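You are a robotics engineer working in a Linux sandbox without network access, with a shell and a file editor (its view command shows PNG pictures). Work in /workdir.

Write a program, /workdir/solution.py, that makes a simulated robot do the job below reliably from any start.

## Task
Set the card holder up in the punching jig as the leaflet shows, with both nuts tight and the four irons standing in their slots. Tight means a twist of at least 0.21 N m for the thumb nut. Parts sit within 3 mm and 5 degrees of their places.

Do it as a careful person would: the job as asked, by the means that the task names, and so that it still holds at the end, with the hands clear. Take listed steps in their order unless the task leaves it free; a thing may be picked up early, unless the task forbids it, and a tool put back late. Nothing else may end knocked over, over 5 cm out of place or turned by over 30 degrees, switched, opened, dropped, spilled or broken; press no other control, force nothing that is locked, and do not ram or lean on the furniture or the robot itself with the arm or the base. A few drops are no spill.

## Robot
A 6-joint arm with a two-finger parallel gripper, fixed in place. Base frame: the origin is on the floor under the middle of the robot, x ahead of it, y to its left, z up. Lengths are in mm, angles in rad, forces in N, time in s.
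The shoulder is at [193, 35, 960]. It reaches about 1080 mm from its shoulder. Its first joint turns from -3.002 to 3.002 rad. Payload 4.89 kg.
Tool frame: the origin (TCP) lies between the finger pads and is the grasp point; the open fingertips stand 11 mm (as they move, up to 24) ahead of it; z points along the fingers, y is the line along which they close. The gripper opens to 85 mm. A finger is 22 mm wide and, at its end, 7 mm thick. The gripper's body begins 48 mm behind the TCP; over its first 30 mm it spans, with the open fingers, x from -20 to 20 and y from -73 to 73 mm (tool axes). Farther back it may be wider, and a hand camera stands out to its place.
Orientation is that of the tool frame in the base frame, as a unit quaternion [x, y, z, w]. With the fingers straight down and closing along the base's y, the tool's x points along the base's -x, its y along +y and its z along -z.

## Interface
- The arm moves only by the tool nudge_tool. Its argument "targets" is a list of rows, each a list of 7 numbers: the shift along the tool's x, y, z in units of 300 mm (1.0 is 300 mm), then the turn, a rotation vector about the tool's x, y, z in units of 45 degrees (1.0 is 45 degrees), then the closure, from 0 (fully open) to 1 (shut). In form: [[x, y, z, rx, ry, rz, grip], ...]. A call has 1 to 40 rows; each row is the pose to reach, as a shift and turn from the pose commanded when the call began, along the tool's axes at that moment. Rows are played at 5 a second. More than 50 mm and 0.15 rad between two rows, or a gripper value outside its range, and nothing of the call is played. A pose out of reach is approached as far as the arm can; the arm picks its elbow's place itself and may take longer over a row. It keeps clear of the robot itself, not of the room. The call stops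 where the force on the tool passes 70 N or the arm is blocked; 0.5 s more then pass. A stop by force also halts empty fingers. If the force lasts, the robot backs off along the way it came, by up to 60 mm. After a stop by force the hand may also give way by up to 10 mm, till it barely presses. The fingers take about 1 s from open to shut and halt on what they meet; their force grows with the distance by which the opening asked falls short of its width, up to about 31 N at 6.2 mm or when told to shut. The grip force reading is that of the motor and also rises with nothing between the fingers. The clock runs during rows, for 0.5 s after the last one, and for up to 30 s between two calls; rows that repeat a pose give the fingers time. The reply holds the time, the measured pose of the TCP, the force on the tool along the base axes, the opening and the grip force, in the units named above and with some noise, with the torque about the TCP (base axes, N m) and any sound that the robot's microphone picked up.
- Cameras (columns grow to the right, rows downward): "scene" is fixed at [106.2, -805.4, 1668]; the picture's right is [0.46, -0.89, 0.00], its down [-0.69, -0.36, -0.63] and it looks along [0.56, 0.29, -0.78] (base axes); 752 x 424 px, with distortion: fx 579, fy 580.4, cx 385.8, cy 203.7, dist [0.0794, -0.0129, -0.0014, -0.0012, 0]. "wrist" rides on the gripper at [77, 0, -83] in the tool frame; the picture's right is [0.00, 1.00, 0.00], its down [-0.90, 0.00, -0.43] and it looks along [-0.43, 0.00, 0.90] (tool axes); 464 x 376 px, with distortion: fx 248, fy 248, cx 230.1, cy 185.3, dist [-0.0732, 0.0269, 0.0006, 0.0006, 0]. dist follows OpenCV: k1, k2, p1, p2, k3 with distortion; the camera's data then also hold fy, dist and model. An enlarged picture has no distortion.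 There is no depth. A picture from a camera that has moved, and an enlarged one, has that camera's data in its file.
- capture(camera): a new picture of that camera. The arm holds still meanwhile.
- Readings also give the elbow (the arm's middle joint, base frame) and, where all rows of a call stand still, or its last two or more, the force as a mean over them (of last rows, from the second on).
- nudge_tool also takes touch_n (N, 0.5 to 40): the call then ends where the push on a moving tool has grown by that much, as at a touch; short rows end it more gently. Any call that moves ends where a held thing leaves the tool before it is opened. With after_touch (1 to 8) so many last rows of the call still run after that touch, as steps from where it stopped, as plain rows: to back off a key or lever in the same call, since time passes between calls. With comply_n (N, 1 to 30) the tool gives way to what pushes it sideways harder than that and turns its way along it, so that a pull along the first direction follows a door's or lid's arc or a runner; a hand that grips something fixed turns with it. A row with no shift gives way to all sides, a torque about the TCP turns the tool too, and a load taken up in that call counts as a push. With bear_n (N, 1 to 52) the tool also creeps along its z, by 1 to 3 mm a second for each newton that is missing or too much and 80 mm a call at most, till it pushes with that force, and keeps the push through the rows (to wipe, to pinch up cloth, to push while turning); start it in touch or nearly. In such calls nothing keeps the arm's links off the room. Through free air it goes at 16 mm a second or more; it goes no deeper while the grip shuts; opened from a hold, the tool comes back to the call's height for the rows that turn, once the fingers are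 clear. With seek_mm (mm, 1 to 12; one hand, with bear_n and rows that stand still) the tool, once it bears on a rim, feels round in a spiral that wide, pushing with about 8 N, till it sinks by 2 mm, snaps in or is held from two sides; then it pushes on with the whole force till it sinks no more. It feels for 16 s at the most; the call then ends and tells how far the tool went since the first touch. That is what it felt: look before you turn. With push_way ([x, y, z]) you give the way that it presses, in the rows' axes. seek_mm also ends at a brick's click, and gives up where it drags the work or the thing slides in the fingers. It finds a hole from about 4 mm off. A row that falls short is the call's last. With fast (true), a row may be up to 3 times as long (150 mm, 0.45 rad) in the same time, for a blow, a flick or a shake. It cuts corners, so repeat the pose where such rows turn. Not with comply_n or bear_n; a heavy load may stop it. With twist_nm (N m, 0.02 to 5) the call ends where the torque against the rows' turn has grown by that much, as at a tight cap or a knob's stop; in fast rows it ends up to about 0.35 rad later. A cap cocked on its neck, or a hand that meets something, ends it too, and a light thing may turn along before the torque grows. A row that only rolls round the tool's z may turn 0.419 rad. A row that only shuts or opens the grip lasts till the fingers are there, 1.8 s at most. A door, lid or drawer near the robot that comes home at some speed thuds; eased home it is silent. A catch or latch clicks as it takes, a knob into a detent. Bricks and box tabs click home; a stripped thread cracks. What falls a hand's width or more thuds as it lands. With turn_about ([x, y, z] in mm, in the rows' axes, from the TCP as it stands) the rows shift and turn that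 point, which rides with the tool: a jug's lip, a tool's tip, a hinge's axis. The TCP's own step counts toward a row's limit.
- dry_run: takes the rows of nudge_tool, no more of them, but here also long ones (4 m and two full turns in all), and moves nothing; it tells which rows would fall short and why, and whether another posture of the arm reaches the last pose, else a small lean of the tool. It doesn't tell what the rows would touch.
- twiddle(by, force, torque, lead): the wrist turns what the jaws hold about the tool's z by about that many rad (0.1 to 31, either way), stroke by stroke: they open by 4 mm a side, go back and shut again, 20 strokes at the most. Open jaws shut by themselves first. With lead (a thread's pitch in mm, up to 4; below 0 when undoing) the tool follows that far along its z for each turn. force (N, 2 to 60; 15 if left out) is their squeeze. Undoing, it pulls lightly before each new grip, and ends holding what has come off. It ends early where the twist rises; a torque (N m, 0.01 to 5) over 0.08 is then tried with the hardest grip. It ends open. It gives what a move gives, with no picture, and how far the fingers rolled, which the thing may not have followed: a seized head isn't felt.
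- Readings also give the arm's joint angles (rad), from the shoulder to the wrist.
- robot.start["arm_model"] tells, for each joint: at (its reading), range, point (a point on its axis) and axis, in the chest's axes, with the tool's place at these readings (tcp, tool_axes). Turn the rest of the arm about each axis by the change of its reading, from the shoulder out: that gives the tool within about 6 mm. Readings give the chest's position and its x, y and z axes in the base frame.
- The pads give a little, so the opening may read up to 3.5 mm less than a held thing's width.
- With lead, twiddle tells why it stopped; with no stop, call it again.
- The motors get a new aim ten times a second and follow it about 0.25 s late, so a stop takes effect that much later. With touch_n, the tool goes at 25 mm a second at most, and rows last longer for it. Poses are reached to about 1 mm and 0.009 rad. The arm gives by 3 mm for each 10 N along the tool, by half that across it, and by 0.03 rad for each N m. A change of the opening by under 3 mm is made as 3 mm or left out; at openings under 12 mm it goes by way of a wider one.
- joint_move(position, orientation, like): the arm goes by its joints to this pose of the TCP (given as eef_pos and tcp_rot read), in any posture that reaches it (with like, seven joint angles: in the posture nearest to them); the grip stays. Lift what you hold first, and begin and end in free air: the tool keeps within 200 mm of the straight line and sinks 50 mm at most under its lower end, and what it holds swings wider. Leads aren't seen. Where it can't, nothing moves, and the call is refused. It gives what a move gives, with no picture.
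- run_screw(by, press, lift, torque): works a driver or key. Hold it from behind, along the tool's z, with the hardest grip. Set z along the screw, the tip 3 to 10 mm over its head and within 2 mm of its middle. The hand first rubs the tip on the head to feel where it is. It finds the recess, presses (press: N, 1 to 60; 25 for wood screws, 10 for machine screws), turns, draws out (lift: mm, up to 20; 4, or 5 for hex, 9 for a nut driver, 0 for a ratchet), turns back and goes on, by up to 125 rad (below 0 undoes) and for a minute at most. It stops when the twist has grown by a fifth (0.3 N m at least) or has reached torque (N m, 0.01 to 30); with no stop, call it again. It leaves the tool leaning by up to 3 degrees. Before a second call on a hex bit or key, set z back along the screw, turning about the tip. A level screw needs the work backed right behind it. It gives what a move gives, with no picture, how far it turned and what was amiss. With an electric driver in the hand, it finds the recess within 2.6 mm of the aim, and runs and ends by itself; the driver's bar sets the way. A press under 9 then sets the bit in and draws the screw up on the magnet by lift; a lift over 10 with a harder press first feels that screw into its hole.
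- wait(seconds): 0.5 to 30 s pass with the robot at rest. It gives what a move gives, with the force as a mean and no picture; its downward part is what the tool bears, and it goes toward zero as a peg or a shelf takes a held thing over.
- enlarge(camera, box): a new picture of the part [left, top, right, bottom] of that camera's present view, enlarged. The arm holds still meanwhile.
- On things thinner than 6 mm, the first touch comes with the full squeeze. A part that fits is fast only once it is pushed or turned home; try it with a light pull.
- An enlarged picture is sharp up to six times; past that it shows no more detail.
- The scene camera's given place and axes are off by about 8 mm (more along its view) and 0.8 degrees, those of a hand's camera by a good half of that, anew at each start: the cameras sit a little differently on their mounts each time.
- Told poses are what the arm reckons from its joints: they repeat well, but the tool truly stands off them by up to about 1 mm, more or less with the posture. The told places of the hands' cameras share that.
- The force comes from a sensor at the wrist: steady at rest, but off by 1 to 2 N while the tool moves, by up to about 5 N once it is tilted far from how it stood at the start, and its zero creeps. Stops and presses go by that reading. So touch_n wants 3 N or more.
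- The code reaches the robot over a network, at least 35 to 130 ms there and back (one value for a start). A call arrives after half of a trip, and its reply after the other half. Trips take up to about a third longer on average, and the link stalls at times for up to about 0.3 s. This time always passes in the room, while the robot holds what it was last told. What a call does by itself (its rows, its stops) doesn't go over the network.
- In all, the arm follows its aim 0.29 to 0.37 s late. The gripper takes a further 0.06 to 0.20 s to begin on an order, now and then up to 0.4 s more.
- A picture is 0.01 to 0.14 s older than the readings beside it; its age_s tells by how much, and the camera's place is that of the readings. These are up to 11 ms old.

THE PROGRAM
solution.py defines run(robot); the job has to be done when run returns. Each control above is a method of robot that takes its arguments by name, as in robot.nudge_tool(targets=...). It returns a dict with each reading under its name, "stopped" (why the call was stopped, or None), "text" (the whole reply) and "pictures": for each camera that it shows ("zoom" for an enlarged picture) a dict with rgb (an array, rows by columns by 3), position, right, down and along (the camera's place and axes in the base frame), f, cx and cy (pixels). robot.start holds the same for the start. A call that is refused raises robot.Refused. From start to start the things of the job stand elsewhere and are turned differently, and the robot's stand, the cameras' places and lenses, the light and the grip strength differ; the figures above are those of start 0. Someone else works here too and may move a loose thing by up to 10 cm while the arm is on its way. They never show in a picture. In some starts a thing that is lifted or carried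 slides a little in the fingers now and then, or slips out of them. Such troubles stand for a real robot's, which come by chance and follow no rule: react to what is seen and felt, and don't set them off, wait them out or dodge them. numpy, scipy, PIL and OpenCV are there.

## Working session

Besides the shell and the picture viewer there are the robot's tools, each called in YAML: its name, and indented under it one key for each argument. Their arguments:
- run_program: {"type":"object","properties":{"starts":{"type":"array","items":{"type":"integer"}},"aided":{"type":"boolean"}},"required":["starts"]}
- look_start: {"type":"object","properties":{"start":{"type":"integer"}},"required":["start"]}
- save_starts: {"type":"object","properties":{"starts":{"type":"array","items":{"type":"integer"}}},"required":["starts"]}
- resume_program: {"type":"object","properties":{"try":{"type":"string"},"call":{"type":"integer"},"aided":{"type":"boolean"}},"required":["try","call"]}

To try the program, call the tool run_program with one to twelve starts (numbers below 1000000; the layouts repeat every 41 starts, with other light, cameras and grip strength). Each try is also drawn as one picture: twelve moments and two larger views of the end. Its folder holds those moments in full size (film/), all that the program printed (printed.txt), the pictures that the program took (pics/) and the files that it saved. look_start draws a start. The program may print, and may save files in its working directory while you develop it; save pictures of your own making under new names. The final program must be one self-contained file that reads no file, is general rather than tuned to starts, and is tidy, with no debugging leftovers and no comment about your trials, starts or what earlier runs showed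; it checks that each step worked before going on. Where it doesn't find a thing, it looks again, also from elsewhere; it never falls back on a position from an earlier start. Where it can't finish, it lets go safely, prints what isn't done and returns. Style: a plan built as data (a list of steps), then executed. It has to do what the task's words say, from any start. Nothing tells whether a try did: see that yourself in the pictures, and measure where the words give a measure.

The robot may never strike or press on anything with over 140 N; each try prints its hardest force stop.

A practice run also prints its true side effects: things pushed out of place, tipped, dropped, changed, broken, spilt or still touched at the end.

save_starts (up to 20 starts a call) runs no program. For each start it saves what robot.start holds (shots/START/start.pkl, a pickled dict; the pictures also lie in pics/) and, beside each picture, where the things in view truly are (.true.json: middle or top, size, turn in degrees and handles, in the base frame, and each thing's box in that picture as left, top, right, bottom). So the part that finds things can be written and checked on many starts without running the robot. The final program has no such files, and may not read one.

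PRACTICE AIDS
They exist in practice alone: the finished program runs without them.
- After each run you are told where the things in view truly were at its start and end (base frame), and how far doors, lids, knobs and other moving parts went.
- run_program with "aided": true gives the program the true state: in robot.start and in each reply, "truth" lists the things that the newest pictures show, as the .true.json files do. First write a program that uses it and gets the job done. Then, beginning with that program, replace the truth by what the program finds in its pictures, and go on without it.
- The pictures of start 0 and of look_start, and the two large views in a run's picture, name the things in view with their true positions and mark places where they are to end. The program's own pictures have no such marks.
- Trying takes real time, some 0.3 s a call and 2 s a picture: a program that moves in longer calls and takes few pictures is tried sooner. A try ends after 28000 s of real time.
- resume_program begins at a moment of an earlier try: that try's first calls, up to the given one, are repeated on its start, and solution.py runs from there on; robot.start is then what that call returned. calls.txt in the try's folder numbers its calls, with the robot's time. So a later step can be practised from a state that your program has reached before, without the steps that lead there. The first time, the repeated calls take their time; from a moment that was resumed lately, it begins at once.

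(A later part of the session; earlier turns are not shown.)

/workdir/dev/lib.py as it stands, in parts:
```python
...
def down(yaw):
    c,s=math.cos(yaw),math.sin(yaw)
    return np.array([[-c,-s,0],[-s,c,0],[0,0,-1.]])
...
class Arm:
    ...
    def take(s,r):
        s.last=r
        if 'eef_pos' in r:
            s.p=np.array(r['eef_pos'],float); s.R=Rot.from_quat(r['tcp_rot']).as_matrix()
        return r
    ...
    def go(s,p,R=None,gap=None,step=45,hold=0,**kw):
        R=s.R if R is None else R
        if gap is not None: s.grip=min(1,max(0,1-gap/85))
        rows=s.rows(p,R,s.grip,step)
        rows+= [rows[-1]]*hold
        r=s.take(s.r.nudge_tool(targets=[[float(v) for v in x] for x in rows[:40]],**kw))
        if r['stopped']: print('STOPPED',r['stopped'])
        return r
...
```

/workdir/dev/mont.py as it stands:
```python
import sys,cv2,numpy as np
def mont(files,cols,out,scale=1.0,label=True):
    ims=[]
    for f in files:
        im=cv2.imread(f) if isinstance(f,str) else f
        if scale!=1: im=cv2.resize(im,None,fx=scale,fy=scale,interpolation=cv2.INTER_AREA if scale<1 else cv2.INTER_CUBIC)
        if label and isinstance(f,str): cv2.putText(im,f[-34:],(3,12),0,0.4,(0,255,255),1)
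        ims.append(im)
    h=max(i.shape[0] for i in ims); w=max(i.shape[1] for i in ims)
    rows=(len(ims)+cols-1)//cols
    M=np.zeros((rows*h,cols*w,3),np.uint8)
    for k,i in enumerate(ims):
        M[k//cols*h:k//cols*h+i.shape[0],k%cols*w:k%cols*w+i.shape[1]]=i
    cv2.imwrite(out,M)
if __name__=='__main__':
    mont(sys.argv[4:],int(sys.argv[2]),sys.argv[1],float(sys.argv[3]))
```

```bash
cd /workdir; d=$(ls -d runs/* | tail -1); cat $d/printed.txt; python3 dev/mont.py tmp/m.png 4 0.8 $d/pics/*zoom.png
```

```text
arrive [0.  0.6 0. ] [ 0.01 -0.11 -0.15] [0.3, 0.4, 0.4] 85.1 0.0 1.9
zero [ 0.3 -0.3 -0.2] [-0.11 -0.01 -0.02] [0.5, 0.2, 0.2] 85.1 0.0 2.8
zero [ 0.3 -0.3 -0.2] [-0.11 -0.01 -0.02] [0.4, 0.4, 0.2] 85.1 0.0 3.7
zero [ 0.3 -0.3 -0.2] [-0.11 -0.01 -0.02] [0.4, 0.3, -0.1] 85.1 0.0 4.6
wait [ 0.3 -0.3 -0.2] [-0.11 -0.01 -0.02] [0.6, 0.0, 0.1] 85.1 0.0 6.2
correct [-0.1  0.8  0.7] [-0.11 -0.01 -0.02] [0.4, 0.1, 0.0] 85.1 0.1 7.1
correct [-0.5 -0.6 -0.5] [-0.11 -0.01 -0.02] [0.5, 0.5, 0.4] 85.1 0.0 8.0
correct [ 0.4 -0.1 -0.4] [ 0.36 -0.2  -0.02] [0.5, 0.1, 0.0] 85.1 0.0 8.9
correct [0.5 0.2 0.6] [ 0.    0.   -0.02] [0.3, -0.2, -0.3] 85.1 0.0 9.8
+0.2x [0.4 0.2 0.5] [-0.11 -0.01 -0.02] [0.3, -0.1, -0.3] 85.1 0.1 10.7
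+0.2x [-1.   0.4  0.6] [-0.11 -0.01 -0.02] [0.1, -0.3, 0.2] 85.1 0.0 11.6
+0.2x [-1.   0.4  0.6] [-0.11 -0.01 -0.02] [0.4, -0.3, 0.0] 85.1 0.0 12.5
+0.2x [-1.   0.4  0.6] [-0.11 -0.01 -0.02] [0.1, -0.5, -0.2] 85.1 0.0 13.4
+0.2x [-1.   0.4  0.6] [-0.11 -0.01 -0.02] [0.2, -0.3, 0.0] 85.1 0.0 14.4
-0.2x [-1.   0.4  0.6] [-0.11 -0.01 -0.02] [0.0, -0.2, 0.2] 85.1 0.1 15.3
-0.2x [-1.   0.4  0.6] [-0.11 -0.01 -0.02] [0.1, -0.3, 0.1] 85.1 0.1 16.2
-0.2x [-1.   0.4  0.6] [-0.11 -0.01 -0.02] [0.0, -0.3, 0.2] 85.1 0.0 17.1
-0.2x [-1.   0.4  0.6] [-0.11 -0.01 -0.02] [0.2, -0.4, 0.1] 85.1 0.1 18.0
-0.2x [0.4 0.  0.6] [-0.11 -0.01 -0.02] [0.4, -0.4, 0.1] 85.1 0.1 18.9
+10z [ 0.2  0.4 -9.3] [-0.11 -0.01 -0.02] [0.1, 0.2, 0.3] 85.1 0.1 19.8
+10z [ -0.4  -0.6 -19.8] [-0.11 -0.01 -0.02] [0.2, -0.1, -0.4] 85.1 0.1 20.7
+10z [ -0.9   0.6 -29.1] [-0.11 -0.01 -0.02] [0.4, -0.3, 0.1] 85.1 0.1 21.6
-30z [-0.8  0.6  0.1] [ 0.    0.   -0.02] [0.1, -0.2, -0.2] 85.1 0.1 22.5
-90z [-0.6  0.5 91.1] [ 0.01 -0.11 -0.02] [0.3, -0.3, 0.0] 85.1 0.0 23.6
+90z [0.3 0.1 0.1] [-0.12  0.11 -0.02] [0.0, -0.2, 0.4] 85.1 0.0 24.7
gap85 [ -0.6  -0.2 -49.4] [-0.11 -0.01 -0.02] [0.4, 0.1, 0.0] 85.1 0.1 26.6
STOPPED stopped in row 9: the force on the tool changed by as much as was asked; the commanded pose now lies on the row's line, as far along as the tool got
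touch [ -0.3   0.3 -85.1] [ 0.    0.   -0.02] [0.6, 0.3, 0.6] 85.1 0.8 29.3
wait [ -0.3   0.2 -85.1] [ 0.    0.   -0.02] [0.3, 0.5, 0.8] 85.1 0.2 30.4
-5z [ -0.2   0.2 -80.1] [-0.11 -0.01 -0.02] [-0.1, 0.0, 0.0] 85.1 0.1 31.3
gap70 [  0.1   0.1 -50.4] [ 0.33  0.25 -0.02] [0.4, -0.1, -0.8] 70.4 0.1 33.0
STOPPED stopped in row 8: the force on the tool changed by as much as was asked; the commanded pose now lies on the row's line, as far along as the tool got
touch [  0.4  -0.5 -79.8] [ 0.01 -0.11 -0.02] [0.0, -0.6, 1.7] 70.4 0.3 35.3
wait [  0.3  -0.4 -79.8] [ 0.01 -0.11 -0.02] [0.2, -0.4, 1.2] 70.4 0.0 36.4
time: 35.3
eef_pos: [630.4, -244.5, 780.2]
tcp_rot: [-0.07, 0.998, 0.0, 0.001]
wrist_force: [0.0, -0.6, 1.7]
moment: [0.02, 0.01, 0.01]
finger_gap: 70.4
finger_force: 0.3
joint angles: [-0.623, 0.6, 0.0, 1.798, 2.4, 1.569, -0.763]
elbow: [258.9, -134.1, 1310.9]
joints allow a turn about the tool's z of: [3.665, -2.269]
chest position: [-0.1, 0.1, 959.9]
chest axes: [[1.0, 0.0, 0.0], [0.0, 1.0, 0.0], [0.0, 0.0, 1.0]]
stopped in row 8: the force on the tool changed by as much as was asked; the commanded pose now lies on the row's line, as far along as the tool got
dict_keys(['stopped', 'text', 'time', 'eef_pos', 'tcp_rot', 'wrist_force', 'moment', 'finger_gap', 'finger_force', 'joint angles', 'elbow', "joints allow a turn about the tool's z of", 'chest position', 'chest axes', 'stopped in row 8', 'pictures'])
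-5z [  0.2  -0.1 -74.6] [ 0.12 -0.11 -0.02] [0.6, -0.1, -0.1] 70.4 0.1 37.3
gap50 [  0.3  -0.2 -50.3] [ 0.12 -0.11 -0.02] [0.6, -0.2, -0.1] 50.4 0.0 39.0
STOPPED stopped in row 7: the force on the tool changed by as much as was asked; the commanded pose now lies on the row's line, as far along as the tool got
touch [  0.    0.3 -75.1] [-0.34 -0.02 -0.02] [0.2, 0.8, 1.5] 50.4 0.0 41.0
wait [  0.    0.1 -75. ] [-0.34 -0.02 -0.02] [0.2, 0.5, 0.9] 50.4 0.1 42.1
-5z [ -0.1   0.1 -69.6] [-0.34 -0.02 -0.02] [0.3, 0.1, 0.1] 50.4 0.1 43.0
gap30 [ -0.2   0.4 -50.6] [ 0.33  0.25 -0.02] [0.2, -0.3, -0.5] 30.4 0.1 44.7
STOPPED stopped in row 7: the force on the tool changed by as much as was asked; the commanded pose now lies on the row's line, as far along as the tool got
touch [  0.3   0.1 -72.3] [0.   0.   0.43] [0.8, -0.4, 0.9] 30.4 0.2 46.7
wait [  0.2   0.2 -72.3] [ 0.01 -0.11  0.43] [0.3, 0.2, 0.7] 30.4 0.1 47.7
-5z [  0.3   0.1 -67. ] [ 0.12 -0.11  0.43] [0.2, -0.2, 0.1] 30.4 0.1 48.7
gap15 [ -0.6  -0.3 -50.4] [-0.35  0.09 -0.14] [0.2, -0.1, -0.2] 15.2 0.1 50.4
STOPPED stopped in row 7: the force on the tool changed by as much as was asked; the commanded pose now lies on the row's line, as far along as the tool got
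touch [ -0.1  -0.4 -71.8] [ 0.    0.   -0.15] [0.3, -0.1, 0.6] 15.2 0.0 52.3
wait [ -0.1  -0.3 -71.8] [ 0.01 -0.11 -0.15] [0.2, 0.1, 0.1] 15.2 0.0 53.4
-5z [ -0.3  -0.4 -66.4] [ 0.01 -0.11 -0.14] [0.4, -0.2, -0.6] 15.2 0.1 54.3
gap0 [  0.1   0.2 -49.9] [ 0.01 -0.11 -0.15] [0.2, 0.1, -0.2] 0.0 30.5 56.0
STOPPED stopped in row 7: the force on the tool passed its limit at 70 N (the readings are from after the stop); the commanded pose is now the measured one
touch [ -0.1   0.3 -72. ] [ 0.    0.   -0.15] [-0.1, 0.3, 2.5] 0.0 0.0 58.0
wait [ -0.2   0.3 -72. ] [ 0.    0.   -0.15] [0.5, -0.2, 0.0] 0.0 0.1 59.0
-5z [  0.1   0.5 -66.7] [ 0.11  0.01 -0.15] [0.1, -0.1, 0.0] 0.0 0.0 59.9
```

View /workdir/tmp/m.png

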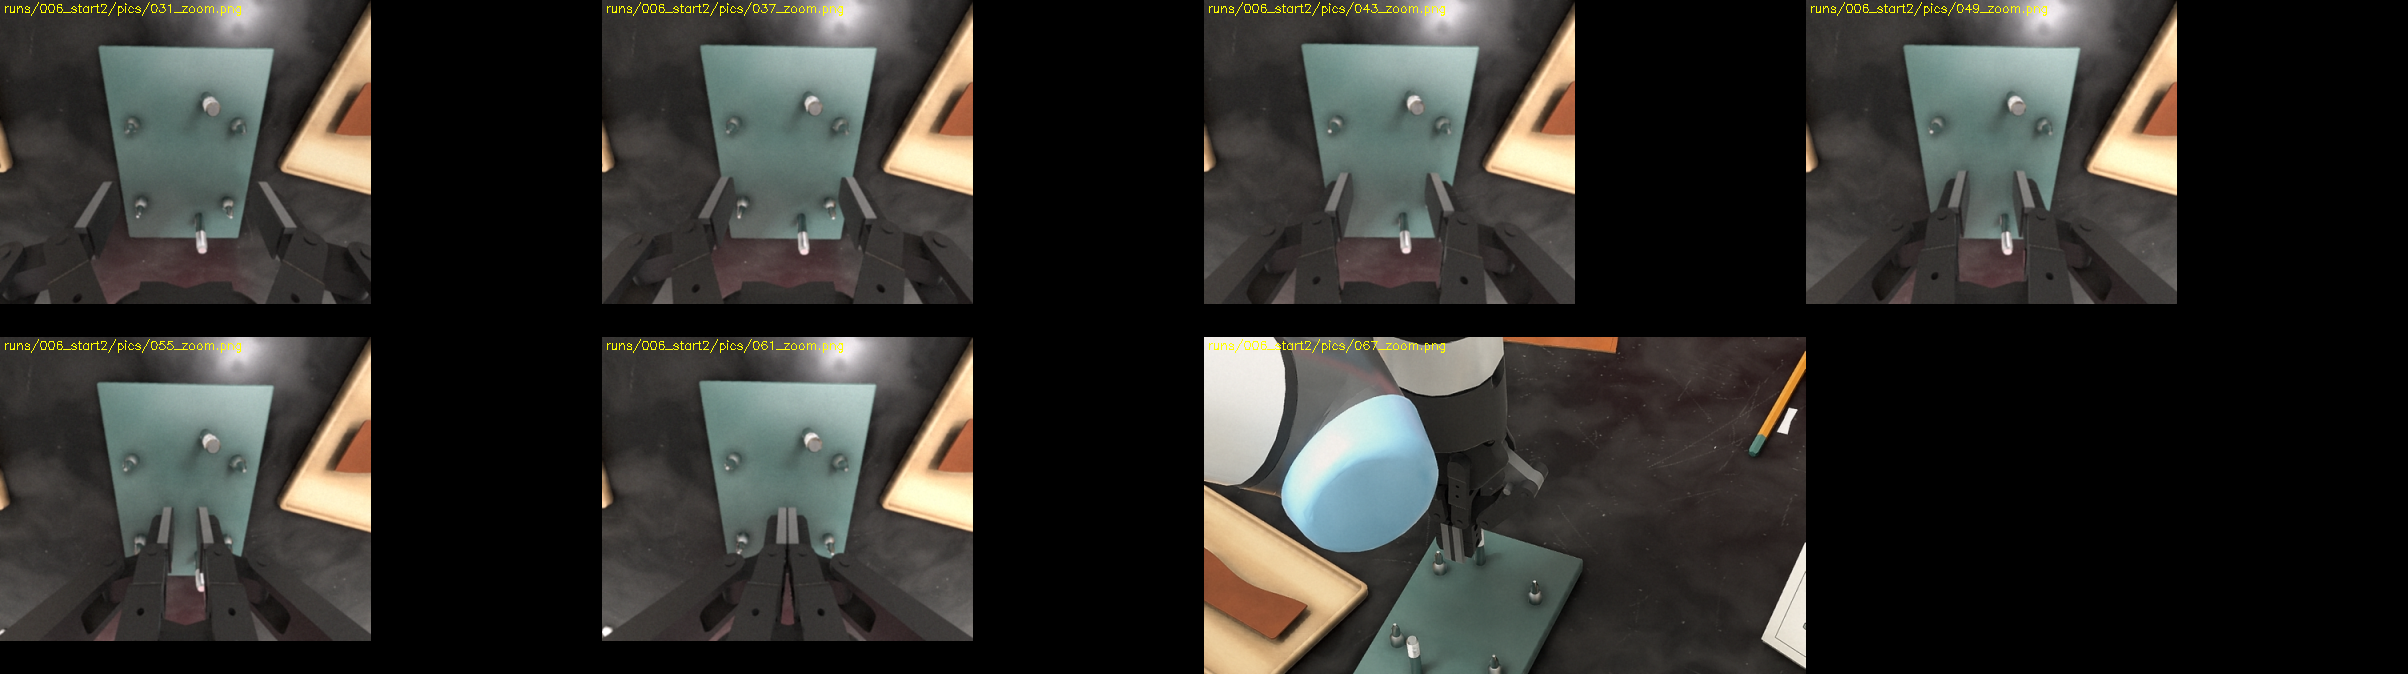

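```bash
cd /workdir; cat > dev/e5.py <<'E'
def run(robot):
    a=Arm(robot)
    T=np.array([630,-244,860.]); R=down(0)
    L=[]
    def raw(d,w=(0,0,0),n=1,**kw):
        r=a.take(robot.nudge_tool(targets=[[d[0]/300,d[1]/300,d[2]/300,w[0]/45,w[1]/45,w[2]/45,0]]*n,**kw))
        L.append((d,w,kw,a.p-T,np.degrees(Rot.from_matrix(R.T@a.R).as_rotvec()),r['joint angles']))
    a.go(T,R)
    raw((0,0,0))
    for ax in range(3):
        d=np.eye(3)[ax]*0.2
        for i in range(20): raw(d)
        for i in range(20): raw(-d)
    for i in range(12): raw((0,0,0),(0,0,0.1))
    for i in range(12): raw((0,0,0),(0,0.1,0))
    raw((0,0,0),(0,-1.2,-1.2))
    for i in range(12): raw((0.2,0,0),touch_n=10)
    for i in range(12): raw((-0.2,0,0),comply_n=10)
    for i in range(8):
        raw((5,0,0)); raw((-5+0.2,0,0))
    c=np.zeros(3); last=None
    for d,w,kw,p,r,q in L:
        c+=np.array(d)*[-1,1,-1]
        if last is None or np.abs(p-last[0]).max()>0.15 or np.abs(r-last[1]).max()>.13: print(np.round(c,1),w,kw,np.round(p,1),np.round(r,1),q[:2]+q[3:])
        last=p,r
E
cat dev/lib.py dev/e5.py > solution.py
```

```text
(no output)
```

run_program:
  starts: [2]
  aided: true

```text
start 2: the program ran to its end; ended at 170 s after 187 calls; force stops 0; side effects: none; picture: runs/007_start2/film.png
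truly, at the start (base frame, mm): punching jig middle [630.0, -244.0, 775.0], turned -172.0 degrees; punching pad middle [606.0, 163.0, 760.0], turned -96.0 degrees; tan back panel middle [589.0, 39.0, 764.0], turned -100.0 degrees; brown pocket panel middle [572.0, -85.0, 764.0], turned -95.0 degrees; clear guide plate middle [610.0, -473.0, 779.0], turned -91.0 degrees; fibre washer middle [536.0, -426.0, 765.0], turned -91.0 degrees; fibre washer middle [535.0, -476.0, 765.0], turned -91.0 degrees; narrow stitching iron middle [529.0, -616.0, 807.0], turned -91.0 degrees; narrow stitching iron middle [530.0, -526.0, 807.0], turned -91.0 degrees; wide stitching iron middle [528.0, -661.0, 807.0], turned -91.0 degrees; wide stitching iron middle [529.0, -571.0, 807.0], turned -91.0 degrees; thumb nut middle [613.0, -593.0, 770.0], turned -91.0 degrees; thumb nut middle [612.0, -653.0, 770.0], turned -91.0 degrees; iron tray middle [579.0, -542.0, 765.0], turned -91.0 degrees; leather tray middle [589.0, 39.0, 756.0], turned -98.0 degrees
truly, at the end (base frame, mm): punching jig middle [630.0, -244.0, 775.0], turned -172.0 degrees; punching pad middle [606.0, 163.0, 760.0], turned -96.0 degrees; tan back panel middle [589.0, 39.0, 764.0], turned -100.0 degrees; brown pocket panel middle [572.0, -85.0, 764.0], turned -95.0 degrees; clear guide plate middle [610.0, -473.0, 779.0], turned -91.0 degrees; fibre washer middle [536.0, -426.0, 765.0], turned -91.0 degrees; fibre washer middle [535.0, -476.0, 765.0], turned -91.0 degrees; narrow stitching iron middle [529.0, -616.0, 807.0], turned -91.0 degrees; narrow stitching iron middle [530.0, -526.0, 807.0], turned -91.0 degrees; wide stitching iron middle [528.0, -661.0, 807.0], turned -91.0 degrees; wide stitching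 iron middle [529.0, -571.0, 807.0], turned -91.0 degrees; thumb nut middle [613.0, -593.0, 770.0], turned -91.0 degrees; thumb nut middle [612.0, -653.0, 770.0], turned -91.0 degrees; leather tray middle [589.0, 39.0, 756.0], turned -98.0 degrees; iron tray middle [579.0, -542.0, 765.0], turned -91.0 degrees; tape backing scrap middle [938.0, -351.0, 750.0], its own corners [[922.0, -349.0, 750.0], [923.0, -358.0, 750.0], [952.0, -353.0, 750.0], [950.0, -346.0, 750.0]], 100% lying open
1 1. ] [-0.618, 0.478, 1.733, 2.196, 1.583, -0.599]
[ 0. -0.  0.] (0, -1.2, -1.2) {} [-0.3  0.3 -0.1] [0. 0. 0.] [-0.621, 0.471, 1.749, 2.22, 1.571, -0.621]
[-1. -0.  0.] (0, 0, 0) {'touch_n': 10} [-1.1 -0.6  0. ] [0. 0. 0.] [-0.623, 0.469, 1.751, 2.22, 1.571, -0.623]
[-1.6 -0.   0. ] (0, 0, 0) {'touch_n': 10} [-1.4  0.4 -0.1] [0. 0. 0.] [-0.623, 0.468, 1.752, 2.222, 1.571, -0.623]
[-2. -0.  0.] (0, 0, 0) {'touch_n': 10} [-2.4  0.1 -0.2] [0. 0. 0.] [-0.625, 0.468, 1.754, 2.222, 1.571, -0.625]
[-1.6 -0.   0. ] (0, 0, 0) {'comply_n': 10} [-1.7  0.6 -0.4] [0. 0. 0.] [-0.623, 0.468, 1.752, 2.22, 1.571, -0.623]
[-1. -0.  0.] (0, 0, 0) {'comply_n': 10} [-1.2 -0.2  0. ] [0. 0. 0.] [-0.623, 0.469, 1.751, 2.22, 1.571, -0.623]
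[-0.4 -0.   0. ] (0, 0, 0) {'comply_n': 10} [-0.1  0.2  0. ] [0. 0. 0.] [-0.621, 0.471, 1.749, 2.22, 1.571, -0.621]
[-5. -0.  0.] (0, 0, 0) {} [-4.8 -0.3  0. ] [0. 0. 0.] [-0.627, 0.463, 1.761, 2.225, 1.571, -0.627]
[-0.2 -0.   0. ] (0, 0, 0) {} [-0.2  0.2 -0.1] [0.  0.1 0. ] [-0.621, 0.471, 1.749, 2.218, 1.571, -0.621]
[-5.2 -0.   0. ] (0, 0, 0) {} [-4.8  0.1 -0.1] [0. 0. 0.] [-0.627, 0.463, 1.761, 2.225, 1.571, -0.627]
[-0.4 -0.   0. ] (0, 0, 0) {} [-0.3  0.3 -0.3] [0.  0.1 0. ] [-0.621, 0.471, 1.749, 2.218, 1.571, -0.621]
[-5.4 -0.   0. ] (0, 0, 0) {} [-4.9 -0.1 -0.1] [0. 0. 0.] [-0.627, 0.463, 1.763, 2.225, 1.571, -0.627]
[-0.6 -0.   0. ] (0, 0, 0) {} [-0.5  0.2 -0.5] [0.  0.1 0. ] [-0.621, 0.471, 1.749, 2.22, 1.571, -0.621]
[-5.6 -0.   0. ] (0, 0, 0) {} [-5.2 -0.1  0. ] [0. 0. 0.] [-0.627, 0.463, 1.763, 2.225, 1.571, -0.627]
[-0.8 -0.   0. ] (0, 0, 0) {} [-1.1  0.1 -0.4] [0.  0.1 0. ] [-0.623, 0.469, 1.751, 2.22, 1.571, -0.623]
[-5.8 -0.   0. ] (0, 0, 0) {} [-5.3 -0.1  0.1] [0. 0. 0.] [-0.628, 0.461, 1.765, 2.225, 1.571, -0.627]
[-1. -0.  0.] (0, 0, 0) {} [-1.5  0.1  0.3] [0.  0.1 0. ] [-0.623, 0.468, 1.752, 2.22, 1.571, -0.623]
[-6. -0.  0.] (0, 0, 0) {} [-5.8 -0.3  0.3] [0. 0. 0.] [-0.628, 0.461, 1.765, 2.225, 1.571, -0.628]
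[-1.2 -0.   0. ] (0, 0, 0) {} [-1.5  0.2 -0.1] [0.  0.1 0. ] [-0.623, 0.469, 1.752, 2.22, 1.571, -0.623]
[-6.2 -0.   0. ] (0, 0, 0) {} [-5.9 -0.1  0.4] [0. 0. 0.] [-0.628, 0.461, 1.765, 2.225, 1.571, -0.628]
[-1.4 -0.   0. ] (0, 0, 0) {} [-1.2  0.1 -0.1] [0.  0.1 0. ] [-0.623, 0.469, 1.751, 2.22, 1.571, -0.623]
[-6.4 -0.   0. ] (0, 0, 0) {} [-6.5  0.1  0.3] [0. 0. 0.] [-0.628, 0.459, 1.768, 2.225, 1.571, -0.628]
[-1.6 -0.   0. ] (0, 0, 0) {} [-1.8  0.2  0. ] [0.  0.1 0. ] [-0.623, 0.468, 1.752, 2.22, 1.571, -0.623]
```

```bash
cd /workdir; d=$(ls -d runs/* | tail -1); head -32 $d/printed.txt
```

```text
[0. 0. 0.] (0, 0, 0) {} [-0.2  0.3  0. ] [0. 0. 0.] [-0.621, 0.471, 1.749, 2.218, 1.571, -0.621]
[-0.8  0.   0. ] (0, 0, 0) {} [-1.1 -0.1 -0.1] [0. 0. 0.] [-0.623, 0.469, 1.751, 2.22, 1.571, -0.623]
[-2.  0.  0.] (0, 0, 0) {} [-2.4  0.4  0.1] [0. 0. 0.] [-0.625, 0.466, 1.756, 2.222, 1.571, -0.623]
[-3.  0.  0.] (0, 0, 0) {} [-3.2 -0.3 -0.1] [0. 0. 0.] [-0.625, 0.466, 1.758, 2.222, 1.571, -0.625]
[-4.  0.  0.] (0, 0, 0) {} [-3.4 -0.2 -0.2] [0. 0. 0.] [-0.625, 0.466, 1.758, 2.222, 1.571, -0.625]
[-3.8  0.   0. ] (0, 0, 0) {} [-4.4  0.1 -0.1] [0. 0. 0.] [-0.627, 0.463, 1.761, 2.224, 1.571, -0.625]
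[-3.4  0.   0. ] (0, 0, 0) {} [-3.   0.1 -0.2] [0. 0. 0.] [-0.625, 0.466, 1.756, 2.222, 1.571, -0.625]
[-3.2  0.   0. ] (0, 0, 0) {} [-3.1  0.   0. ] [0. 0. 0.] [-0.625, 0.466, 1.758, 2.222, 1.571, -0.625]
[-2.4  0.   0. ] (0, 0, 0) {} [-2.3  0.3 -0.2] [0. 0. 0.] [-0.623, 0.468, 1.754, 2.222, 1.571, -0.623]
[-1.4  0.   0. ] (0, 0, 0) {} [-0.9  0.1 -0.2] [0. 0. 0.] [-0.623, 0.469, 1.751, 2.22, 1.571, -0.623]
[-0.2  0.   0. ] (0, 0, 0) {} [ 0.   0.7 -0.1] [0. 0. 0.] [-0.621, 0.471, 1.749, 2.218, 1.571, -0.621]
[0.  1.4 0. ] (0, 0, 0) {} [-0.7  1.5 -0.1] [0. 0. 0.] [-0.621, 0.469, 1.751, 2.22, 1.571, -0.62]
[0.  1.8 0. ] (0, 0, 0) {} [ 0.2  1.9 -0.2] [0. 0. 0.] [-0.62, 0.471, 1.749, 2.22, 1.571, -0.62]
[0.  2.6 0. ] (0, 0, 0) {} [-0.3  2.9 -0.1] [0. 0. 0.] [-0.618, 0.469, 1.752, 2.22, 1.571, -0.618]
[0.  3.6 0. ] (0, 0, 0) {} [ 0.1  4.1 -0.3] [0. 0. 0.] [-0.616, 0.468, 1.752, 2.22, 1.571, -0.616]
[0.  3.2 0. ] (0, 0, 0) {} [-0.3  3.2 -0.3] [0. 0. 0.] [-0.618, 0.469, 1.752, 2.22, 1.571, -0.618]
[0.  2.4 0. ] (0, 0, 0) {} [ 0.3  2.5 -0.2] [0. 0. 0.] [-0.62, 0.469, 1.749, 2.22, 1.571, -0.618]
[0.  1.4 0. ] (0, 0, 0) {} [ 0.1  1.3 -0.3] [0. 0. 0.] [-0.621, 0.471, 1.749, 2.22, 1.571, -0.62]
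[0.  0.2 0. ] (0, 0, 0) {} [-0.3 -0.2 -0.3] [0. 0. 0.] [-0.623, 0.471, 1.749, 2.218, 1.571, -0.621]
[ 0. -0.  0.] (0, 0, 0) {} [-0.2  0.  -0.3] [0. 0. 0.] [-0.621, 0.471, 1.749, 2.218, 1.571, -0.621]
[ 0. -0. -1.] (0, 0, 0) {} [-0.3  0.1 -1.1] [0. 0. 0.] [-0.621, 0.473, 1.749, 2.222, 1.571, -0.621]
[ 0. -0. -2.] (0, 0, 0) {} [-0.3  0.2 -2.2] [0. 0. 0.] [-0.621, 0.475, 1.751, 2.224, 1.571, -0.621]
[ 0. -0. -3.] (0, 0, 0) {} [-0.3  0.2 -3.3] [0. 0. 0.] [-0.621, 0.475, 1.751, 2.225, 1.571, -0.621]
[ 0. -0. -4.] (0, 0, 0) {} [-0.1  0.3 -4.3] [0. 0. 0.] [-0.621, 0.476, 1.752, 2.229, 1.571, -0.621]
[ 0.  -0.  -3.6] (0, 0, 0) {} [-0.1  0.4 -3.3] [0. 0. 0.] [-0.621, 0.475, 1.751, 2.227, 1.571, -0.621]
[ 0.  -0.  -2.6] (0, 0, 0) {} [-0.2  0.2 -2. ] [0. 0. 0.] [-0.621, 0.475, 1.751, 2.224, 1.571, -0.621]
[ 0.  -0.  -1.6] (0, 0, 0) {} [-0.2  0.2 -1.2] [0. 0. 0.] [-0.621, 0.473, 1.749, 2.222, 1.571, -0.621]
[ 0.  -0.  -0.6] (0, 0, 0) {} [-0.3  0.4 -0.1] [0. 0. 0.] [-0.621, 0.471, 1.749, 2.22, 1.571, -0.621]
[ 0. -0.  0.] (0, 0, 0.1) {} [-0.3  0.4 -0.1] [0.  0.  0.5] [-0.621, 0.471, 1.749, 2.22, 1.571, -0.613]
[ 0. -0.  0.] (0, 0, 0.1) {} [-0.3  0.4 -0.2] [0. 0. 1.] [-0.621, 0.471, 1.749, 2.22, 1.571, -0.604]
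[ 0. -0.  0.] (0, 0.1, 0) {} [-0.2  0.4 -0.1] [0.2 0.5 1. ] [-0.618, 0.473, 1.744, 2.213, 1.58, -0.6]
[ 0. -0.  0.] (0, 0.1, 0) {} [-0.1  0.4 -0.1] [-0.2  0.7  1. ] [-0.62, 0.475, 1.738, 2.201, 1.574, -0.602]
```

```bash
cd /workdir; mkdir -p src; cat > src/a_head.py <<'E'
"""Set the card holder up in the punching jig, in the order that the leaflet shows.

Lengths are in mm and angles in rad. A pose is a 4x4 matrix. A part's frame lies in the
middle of its top face, with x along its long side and z up.
"""
import math
from dataclasses import dataclass

import cv2
import numpy as np
from scipy.ndimage import gaussian_filter1d
from scipy.spatial.transform import Rotation


class Trouble(Exception):
    """A step did not work as it should."""


# ---------------------------------------------------------------- geometry

UP = np.array([0.0, 0.0, 1.0])


def wrap(angle, period=2 * math.pi):
    return (angle + period / 2) % period - period / 2


def turned(vector):
    return cv2.Rodrigues(np.asarray(vector, float))[0]


def turn_of(matrix):
    return Rotation.from_matrix(matrix).as_rotvec()


def frame(place, axes):
    pose = np.eye(4)
    pose[:3, :3], pose[:3, 3] = axes, place
    return pose


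def level(x, y, z, yaw=0.0):
    return frame((x, y, z), turned((0, 0, yaw)))


def carry(pose, points):
    return np.asarray(points, float) @ pose[:3, :3].T + pose[:3, 3]


def yaw_of(pose):
    return math.atan2(pose[1, 0], pose[0, 0])


def tilt_of(pose):
    return math.acos(min(1.0, pose[2, 2]))


def stepped(pose, step):
    """The pose, shifted and turned along its own axes."""
    return pose @ frame(step[:3], turned(step[3:]))


def seen_from(base, pose):
    return np.linalg.inv(base) @ pose


def apart(a, b):
    """Level distance between two poses."""
    return float(np.linalg.norm(a[:2, 3] - b[:2, 3]))

E
cat > src/b_arm.py <<'E'

# ---------------------------------------------------------------- the arm

FINGERS_DOWN = frame((0, 0, 0), np.diag([-1.0, 1.0, -1.0]))
FULL_GAP = 85.0
WRIST_RANGE = 2.95


def tip_reach(gap):
    """How far the fingertips stand ahead of the TCP at this opening."""
    return float(np.interp(gap, (0, 15, 30, 50, 60, 70.4, 78, 85), (24, 24.2, 23.7, 21.2, 19.1, 16.2, 13.6, 10.9)))


def tool_at(place, yaw):
    """Fingers down; the hand camera stands behind the TCP and looks the way of yaw."""
    return level(*place, yaw) @ FINGERS_DOWN


def heading(tool):
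    return math.atan2(-tool[0, 1], tool[1, 1])


def raised(pose, height):
    return level(0, 0, height) @ pose


def at_height(pose, z):
    return raised(pose, z - pose[2, 3])


class Arm:
    """Moves to poses in the base frame. Rows count from the commanded pose, which is not
    told, so a small Kalman filter keeps track of it from the measured ones."""

    SCATTER = np.diag([0.35 ** 2] * 2 + [0.6 ** 2] + [0.003 ** 2] * 3)

    def __init__(self, robot):
        self.robot = robot
        model = robot.start["arm_model"]
        self.axis = np.array(model["point"][0][:2]) + robot.start["chest position"][:2]
        self.shoulder_z = robot.start["chest position"][2]
        self.side = abs(np.dot(np.subtract(model["tcp"], model["point"][0]), model["axis"][1]))
        self.opening = robot.start["finger_gap"]
        self.read(robot.start)
        self.resync()

    def read(self, reply):
        self.reply = reply
        self.pose = frame(reply["eef_pos"], Rotation.from_quat(reply["tcp_rot"]).as_matrix())
        self.gap = reply["finger_gap"]
        self.force = np.array(reply["wrist_force"])
        self.joints = reply["joint angles"]
        return reply

    def resync(self):
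        self.aim, self.doubt = self.pose.copy(), 4 * self.SCATTER

    def polar(self, place):
        x, y = np.asarray(place)[:2] - self.axis
        return math.hypot(x, y), math.atan2(y, x)

    def shoulder_turn(self, place):
        radius, bearing = self.polar(place)
        return bearing - math.asin(min(1.0, self.side / radius))

    def wrist_turn(self, tool):
        return wrap(self.shoulder_turn(tool[:3, 3]) - heading(tool))

    def reaches(self, tool):
        wrist = carry(tool, (0, 0, -242))
        out = math.sqrt(max(0.0, self.polar(wrist)[0] ** 2 - self.side ** 2)) - 100
        return 200 < out and math.hypot(out, wrist[2] - self.shoulder_z) < 808 and abs(self.wrist_turn(tool)) < WRIST_RANGE

    def path(self, goal, stride):
        """Poses from the present aim to the goal: round the robot, and with the wrist in its range."""
        start = self.aim
        (r0, b0), (r1, b1) = self.polar(start[:3, 3]), self.polar(goal[:3, 3])
        b1 = b0 + wrap(b1 - b0)
        wrist_now = self.joints[6] + wrap(self.wrist_turn(start) - self.joints[6])
        swing = wrap(self.shoulder_turn(goal[:3, 3]) - self.shoulder_turn(start[:3, 3])) - self.wrist_turn(goal) + wrist_now
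        rest = turn_of((turned((0, 0, swing)) @ start[:3, :3]).T @ goal[:3, :3])
        length = math.hypot(r1 - r0, max(r0, r1) * (b1 - b0), goal[2, 3] - start[2, 3])
        count = max(1, math.ceil(length / stride), math.ceil((abs(swing) + np.linalg.norm(rest)) / 0.14))
        shares = np.arange(1, count + 1) / count
        if count > 1 and stride > 15:
            shares = np.r_[0.4 / count, shares[:-1], 1 - 0.3 / count, 1]
        poses = []
        for s in shares:
            radius, bearing = r0 + s * (r1 - r0), b0 + s * (b1 - b0)
            place = (*(self.axis + radius * np.array([math.cos(bearing), math.sin(bearing)])),
                     start[2, 3] + s * (goal[2, 3] - start[2, 3]))
            poses.append(frame(place, turned((0, 0, s * swing)) @ start[:3, :3] @ turned(s * rest)))
        return poses

    def play(self, poses, **options):
        """One call of rows. Returns why it stopped, or None."""
        start, closure = self.aim, min(1.0, max(0.0, 1 - self.opening / FULL_GAP))
        rows = [[*map(float, step[:3, 3] / 300), *map(float, turn_of(step[:3, :3]) / (math.pi / 4)), closure]
                for step in (seen_from(start, pose) for pose in poses)]
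        why = self.read(self.robot.nudge_tool(targets=rows, **options))["stopped"]
        way = poses[-1][:3, 3] - start[:3, 3]
        if why and "row's line" in why and 0 < np.linalg.norm(way) and np.allclose(start[:3, :3], poses[-1][:3, :3], atol=0.01):
            way = way / np.linalg.norm(way)
            self.aim = frame(start[:3, 3] + way * (way @ (self.pose - start)[:3, 3]), start[:3, :3])
            self.doubt[:3, :3] += np.outer(way, way)
        elif why or set(options) - {"touch_n"} or np.linalg.norm((self.pose - poses[-1])[:3, 3]) > 4:
            self.resync()
        else:
            self.aim = poses[-1]
            if np.linalg.norm(way) > 1.5 and not options:
                self.track(way)
        return why

    def track(self, way):
        lever = np.eye(6)
        lever[:3, 3:] = np.cross(np.eye(3), way).T
        doubt = lever @ self.doubt @ lever.T + 0.01 * self.SCATTER
        gain = doubt @ np.linalg.inv(doubt + self.SCATTER)
        step = gain @ np.r_[(self.pose - self.aim)[:3, 3], turn_of(self.pose[:3, :3] @ self.aim[:3, :3].T)]
        self.aim = frame(self.aim[:3, 3] + step[:3], turned(step[3:]) @ self.aim[:3, :3])
        self.doubt = (np.eye(6) - gain) @ doubt

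    def move(self, *goals, stride=40.0, **options):
        """Go through the goals in turn. Returns why the arm stopped short, or None."""
        for goal in goals:
            poses = self.path(goal, stride)
            size = 40 if np.allclose(goal[:3, :3], self.aim[:3, :3], atol=0.5) and len(poses) < 39 else 20
            for first in range(0, len(poses), size):
                part = poses[first:first + size]
                why = self.play(part + part[-1:], **options)
                if why:
                    return why
        return None

    def settle(self, goal, within=0.25):
        """Get closer to the goal, sideways, than a single move does."""
        shift = np.zeros(3)
        for _ in range(5):
            aim = level(*shift) @ goal
            why = self.play([raised(aim, 2.5), aim, aim])
            miss = (goal - self.pose)[:3, 3] * (1, 1, 0)
            if why or np.linalg.norm(miss) < within:
                return why
            shift += 0.5 * miss
        return None

    def fingers(self, opening):
        self.opening = opening
        return self.play([self.aim] * 3)

    def rest(self, seconds=0.5):
        self.read(self.robot.wait(seconds=seconds))

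E
cat > src/c_eye.py <<'E'

# ---------------------------------------------------------------- pictures

HAND_CAMERA = (464, 376)


class View:
    """One picture, with the camera's place corrected by the error of its mount."""

    def __init__(self, picture, mount=np.zeros(6), tool=None):
        self.rgb = picture["rgb"].astype(np.float32)
        u, _, vt = np.linalg.svd(np.array([picture["right"], picture["down"], picture["along"]]).T)
        self.told = frame(picture["position"], u @ vt)
        self.focal = np.array([picture["f"], picture.get("fy", picture["f"])])
        self.centre = np.array([picture["cx"], picture["cy"]])
        self.dist = picture.get("dist", np.zeros(5))
        self.tool = tool
        self.remount(mount)

    def remount(self, mount):
        self.camera = stepped(self.told, mount)
        self.eye = self.camera[:3, 3]

    def project(self, points):
        local = (np.asarray(points, float) - self.eye) @ self.camera[:3, :3]
        flat = local[..., :2] / np.maximum(local[..., 2:], 1.0)
        if np.any(self.dist):
            square = np.minimum((flat ** 2).sum(-1, keepdims=True), 2.0)
            flat = flat * (1 + self.dist[0] * square + self.dist[1] * square ** 2)
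        return flat * self.focal + self.centre

    def shows(self, pixels, margin=3):
        size = np.array(self.rgb.shape[1::-1])
        return ((pixels > margin) & (pixels < size - 1 - margin)).all(-1)

    def sample(self, pixels):
        pixels = pixels.astype(np.float32)
        return cv2.remap(self.rgb, pixels[..., 0], pixels[..., 1], cv2.INTER_LINEAR, borderMode=cv2.BORDER_REPLICATE)


def tones(rgb):
    """Log colours: steps in them do not depend on the exposure or the colour cast."""
    return np.log(rgb + 12.0)


@dataclass
class Outline:
    """Points on a part's edges, in its frame."""
    points: np.ndarray
    along: np.ndarray       # the edge's direction
    outward: np.ndarray     # away from the part
    wall: np.ndarray        # height of the wall below, whose foot is the edge seen from outside

    def __add__(self, other):
        return Outline(*(np.concatenate([a, b]) for a, b in zip(vars(self).values(), vars(other).values())))

    def hollow(self):
        return Outline(self.points, self.along, -self.outward, self.wall)


def curve(points, wall=0.0):
    """An edge through these points, running anticlockwise round the part."""
    points = np.asarray(points, float)
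    along = np.gradient(points, axis=0)
    along /= np.linalg.norm(along, axis=1, keepdims=True)
    return Outline(points, along, np.cross(along, UP), np.full(len(points), float(wall)))


def line(a, b, spacing, margin=0.0, wall=0.0):
    a, b = np.array(a, float), np.array(b, float)
    length = np.linalg.norm(b - a)
    shares = np.linspace(margin, length - margin, max(2, int((length - 2 * margin) / spacing) + 1)) / length
    return curve(a + shares[:, None] * (b - a), wall)


def joined(outlines):
    return sum(outlines[1:], outlines[0])


def box(half_x, half_y, spacing, margin, at=(0, 0, 0), wall=0.0):
    corners = np.array([(-half_x, -half_y, 0), (half_x, -half_y, 0), (half_x, half_y, 0), (-half_x, half_y, 0)]) + at
    return joined([line(corners[k - 1], corners[k], spacing, margin, wall) for k in range(4)])


def ring(radius, count, at=(0, 0, 0), wall=0.0):
    angles = (np.arange(count) + 0.5) * 2 * math.pi / count
    outward = np.c_[np.cos(angles), np.sin(angles), np.zeros(count)]
    return Outline(outward * radius + at, np.cross(UP, outward), outward, np.full(count, float(wall)))


def visible_points(view, outline, pose):
    """The outline's points, with those of walls that face the camera moved down to the wall's foot."""
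    eye = carry(np.linalg.inv(pose), view.eye)
    facing = ((eye - outline.points) * outline.outward).sum(1) > 0
    return outline.points - np.outer(facing * outline.wall, UP)


def trace(view, outline, pose, tint, reach):
    """Look for the edge within reach (mm) of each point. Returns the points, where in the picture
    their edges are, the edges' normals there, which were found, and the pixels to a mm."""
    points = visible_points(view, outline, pose)
    pixels = view.project(carry(pose, points))
    along = view.project(carry(pose, points + 0.1 * outline.along)) - pixels
    along /= np.linalg.norm(along, axis=1, keepdims=True) + 1e-9
    normals = along[:, ::-1] * (1, -1)
    normals *= np.sign(((view.project(carry(pose, points + 0.1 * outline.outward)) - pixels) * normals).sum(1))[:, None]
    scale = view.focal[0] / np.linalg.norm(pose[:3, 3] - view.eye)
    span = math.ceil(max(2.0, reach * scale))
    offsets = np.arange(-span - 3, span + 3.01, 0.5)
    across = pixels[:, None] + normals[:, None] * offsets[None, :, None]
    colours = sum(view.sample(across + k * along[:, None]) for k in (-2, -1, 0, 1, 2)) / 5
    slope = 2 * gaussian_filter1d(colours, 2.0, axis=1, order=1, mode="nearest")
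    fall = -(slope / (colours + 12.0)) @ np.array(tint)
    steep = np.linalg.norm(slope, axis=2)
    rows = np.arange(len(points))
    peak = (fall * np.exp(-0.5 * (offsets / span) ** 2))[:, 6:-6].argmax(1) + 6
    near = peak[:, None] + np.arange(-3, 4)
    best = near[rows, steep[rows[:, None], near].argmax(1)]
    before, top, after = (steep[rows, best + k] for k in (-1, 0, 1))
    found_at = offsets[best] + 0.5 * np.clip(0.5 * (before - after) / np.minimum(before - 2 * top + after, -1e-6), -1, 1)
    found = view.shows(pixels) & (fall[rows, peak] > 0.018) & (top > 1.5)
    return points, pixels + normals * found_at[:, None], normals, found, scale


def solve(misses, sigmas, start, softness):
    """Robust least squares; sigmas tell how far each unknown is likely to be from zero."""
    sigmas, values = np.asarray(sigmas, float), np.array(start, float)
    free = np.flatnonzero(sigmas)
    for _ in range(4):
        miss = misses(values)
        slopes = np.stack([(misses(values + 1e-3 * sigmas * (np.arange(len(sigmas)) == k)) - miss) / 1e-3 for k in free], 1)
        weights = 1 / (softness ** 2 + miss ** 2) / (1 + (miss / (3 * softness)) ** 2)
        normal = slopes.T @ (slopes * weights[:, None]) + np.eye(len(free))
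        values[free] -= sigmas[free] * np.linalg.solve(normal, slopes.T @ (weights * miss) + values[free] / sigmas[free])
    return values


def refine(views, outline, tint, guess, sigmas, reach):
    """Fit an outline to the pictures. Returns its pose and the share of it that lies on edges."""
    step = np.zeros(6)
    for span in [reach * 0.55 ** k for k in range(8) if reach * 0.55 ** k > 0.6] + [0.6, 0.6]:
        traces = [trace(view, outline, stepped(guess, step), tint, span) for view in views]

        def misses(values):
            pose = stepped(guess, values)
            return np.concatenate([((view.project(carry(pose, points[found])) - edges[found]) * normals[found]).sum(1) / scale
                                   for view, (points, edges, normals, found, scale) in zip(views, traces)])

        step = solve(misses, sigmas, step, span / 4)
    within = max(0.3, 0.9 / min(each[4] for each in traces))
    return stepped(guess, step), float((np.abs(misses(step)) < within).sum() / (len(views) * len(outline.points)))


def calibrate(views, outline, tint, guess):
    """Find the error of the hand camera's mount, and the pose of a level part that all the views show."""
    values = np.zeros(9)

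    def posed(values):
        for view in views:
            view.remount(values[:6])
        return stepped(guess, np.r_[values[6:8], 0, 0, 0, values[8]])

    for span in (9, 6, 3.5, 2, 1, 0.7):
        traces = [trace(view, outline, posed(values), tint, span) for view in views]

        def misses(values):
            pose = posed(values)
            return np.concatenate([((view.project(carry(pose, points[found])) - edges[found]) * normals[found]).sum(1) / scale
                                   for view, (points, edges, normals, found, scale) in zip(views, traces)])

        values = solve(misses, [4] * 3 + [0.01] * 3 + [10, 10, 0.05], values, span / 4)
    share = float((np.abs(misses(values)) < 0.4).sum() / (len(views) * len(outline.points)))
    return values[:6], posed(values), share

E
cat > dev/t1.py <<'E'

import pickle
JIG=box(84.9,54.9,4,5); JIG_T=(-1.0,1.3,0.2)
def truth(robot,name,i=0):
    t=[x for x in robot.start['truth'] if x['name']==name][i]
    return level(t['centre'][0],t['centre'][1],t['foot_top_z'][1],math.radians(t['yaw']))
class Dev:
    def __init__(s,robot):
        s.robot=robot
        if 'arm_model' not in robot.start: robot.start['arm_model']=MODEL
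        s.arm=Arm(robot); s.mount=np.zeros(6); s.log=[]
    def shot(s,points=None,margin=8,tag=''):
        box_=[0,0,464,376]
        if points is not None:
            l=carry(np.linalg.inv(s.arm.pose),points)-[77,0,-83]
            al=l@[-.43,0,.903]; uv=np.c_[230+248*l[:,1]/al,185+248*(l@[-.903,0,-.43])/al]
            lo,hi=uv.min(0)-margin,uv.max(0)+margin
            z=min(6,max(1,min(np.array([464,376])/(hi-lo)))); half=np.array([232,188])/z
            c=np.clip((lo+hi)/2,half,np.array([464,376])-half)
            box_=[int(v) for v in np.r_[c-half,c+half]]
        r=s.robot.enlarge(camera='wrist',box=box_)
        s.truth=r.get('truth')
        return View(r['pictures']['zoom'],s.mount,s.arm.pose)
def show(p): return '[%.2f %.2f %.2f | %.2f tilt %.2f]'%(*p[:3,3],math.degrees(yaw_of(p)),math.degrees(tilt_of(p)))
MODEL={'point': [[60.0, 0.0, 0.0]], 'axis': [[0,0,1],[0.9665, 0.2568, 0.0]], 'tcp': [310.3, -420.3, 71.5]}
E
cat > dev/t2.py <<'E'
def run(robot):
    d=Dev(robot); a=d.arm
    J=at_height(truth(robot,'punching jig'),764)
    y0=a.shoulder_turn(J[:3,3]); views=[]
    for dy,z,back in ((0,940,0),(1.7,860,20),(0,850,0),(-1.7,930,-30),(-2.8,860,0)):
        yaw=y0+dy
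        t=tool_at((J[0,3]-back*math.cos(yaw),J[1,3]-back*math.sin(yaw),z),yaw)
        print(a.move(t),np.round((a.pose-t)[:3,3],2),a.joints[6],a.reaches(t))
        views.append(d.shot(carry(J,JIG.points)))
    m,J,sh=calibrate(views,JIG,JIG_T,J); d.mount=m
    print(np.round(m[:3],2),np.round(np.degrees(m[3:]),3),show(J),sh)
    for v in views:
        p,sh=refine([v],JIG,JIG_T,J,[3,3,3,0,0,.03],3); print(show(p),sh)
    print(repr(m))
    def pick(name,P,outl,tint,gap,tipz,width,off=0,squeeze=None):
        yaw=yaw_of(P)
        t=tool_at(carry(P,(0,off,0)),yaw)
        if abs(a.wrist_turn(t))>1.6: t=tool_at(carry(P,(0,off,0)),yaw+math.pi); yaw+=math.pi
        a.opening=gap
        a.move(at_height(a.aim,860),at_height(t,860),at_height(t,820))
        v=d.shot(carry(P,outl.points))
        P,sh=refine([v],outl,tint,P,[3,3,1.5,0,0,.03],3); print(name,show(P),sh)
        yaw=yaw_of(P)+round((yaw-yaw_of(P))/math.pi)*math.pi
        t=tool_at(carry(P,(0,off,tipz+tip_reach(width))),yaw)
        a.move(raised(t,12)); a.settle(raised(t,12)); a.move(t,stride=4)
        print(' at',np.round((a.pose-t)[:3,3],2))
        a.fingers(0 if squeeze is None else width-squeeze); print(' gap',a.gap,a.reply['finger_force'],a.force)
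        H=seen_from(a.pose,P)
        print(a.move(at_height(a.aim,860),stride=20),a.gap)
        return H
    def put(name,H,outl,tint,goal,gap):
        nonlocal J
        t=J@goal@np.linalg.inv(H)
        print(a.move(at_height(t,860),at_height(t,835),stride=30),a.gap)
        v=d.shot()
        J2,sh=refine([v],JIG,JIG_T,J,[3,3,0,0,0,.03],3); print(' jig',show(J2),sh)
        v=d.shot(carry(a.pose@H,outl.points))
        P,sh=refine([v],outl,tint,a.pose@H,[2,2,1,.03,.03,.03],3); print(' held',show(P),'expected',show(a.pose@H),sh)
        H=seen_from(a.pose,P)
        G=J2@goal
        t=level(*G[:3,3],yaw_of(G))@np.linalg.inv(level(*P[:3,3],yaw_of(P)))@a.pose
        t=tool_at(t[:3,3],heading(t))
        a.settle(at_height(t,832))
        why=a.move(raised(t,-2),stride=2,touch_n=4); print(' down',why,np.round((a.pose-t)[:3,3],2),a.force)
        a.fingers(gap); print(' open',a.gap,a.force)
        a.move(at_height(a.aim,840),stride=20)
        v=d.shot(carry(G,outl.points))
        P,sh=refine([v],outl,tint,G,[2,2,1,.03,.03,.03],3); print(' placed',show(seen_from(J2,P)),sh)
    PAD=box(50,32,4,3); PT=(0,0,1.)
    H=pick('pad',truth(robot,'punching pad'),PAD,PT,78,-7.5,64)
    put('pad',H,PAD,PT,level(0,0,10),72)
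    BACK=box(50,34,4,5,wall=2); BT=(1.0,0,-1.)
    H=pick('back',truth(robot,'tan back panel'),BACK,BT,80,-5,68,squeeze=3)
    put('back',H,BACK,BT,level(0,0,12),75)
    xs=np.linspace(47,-47,24)
    POCK=joined([line((-50,-19,0),(50,-19,0),4,5,2),line((50,-19,0),(50,19,0),4,4,2),line((-50,19,0),(-50,-19,0),4,4,2),curve(np.c_[xs,15-4*np.cos(xs*math.pi/50),0*xs],2)]); KT=(0,-1.,0)
    H=pick('pocket',truth(robot,'brown pocket panel'),POCK,KT,48,-2.8,31,off=-3.5,squeeze=3)
    put('pocket',H,POCK,KT,level(0,-15,14),37)
    print(repr(J))
E
cat src/[abc]_*.py dev/t1.py dev/t2.py > solution.py
```

```text
(no output)
```

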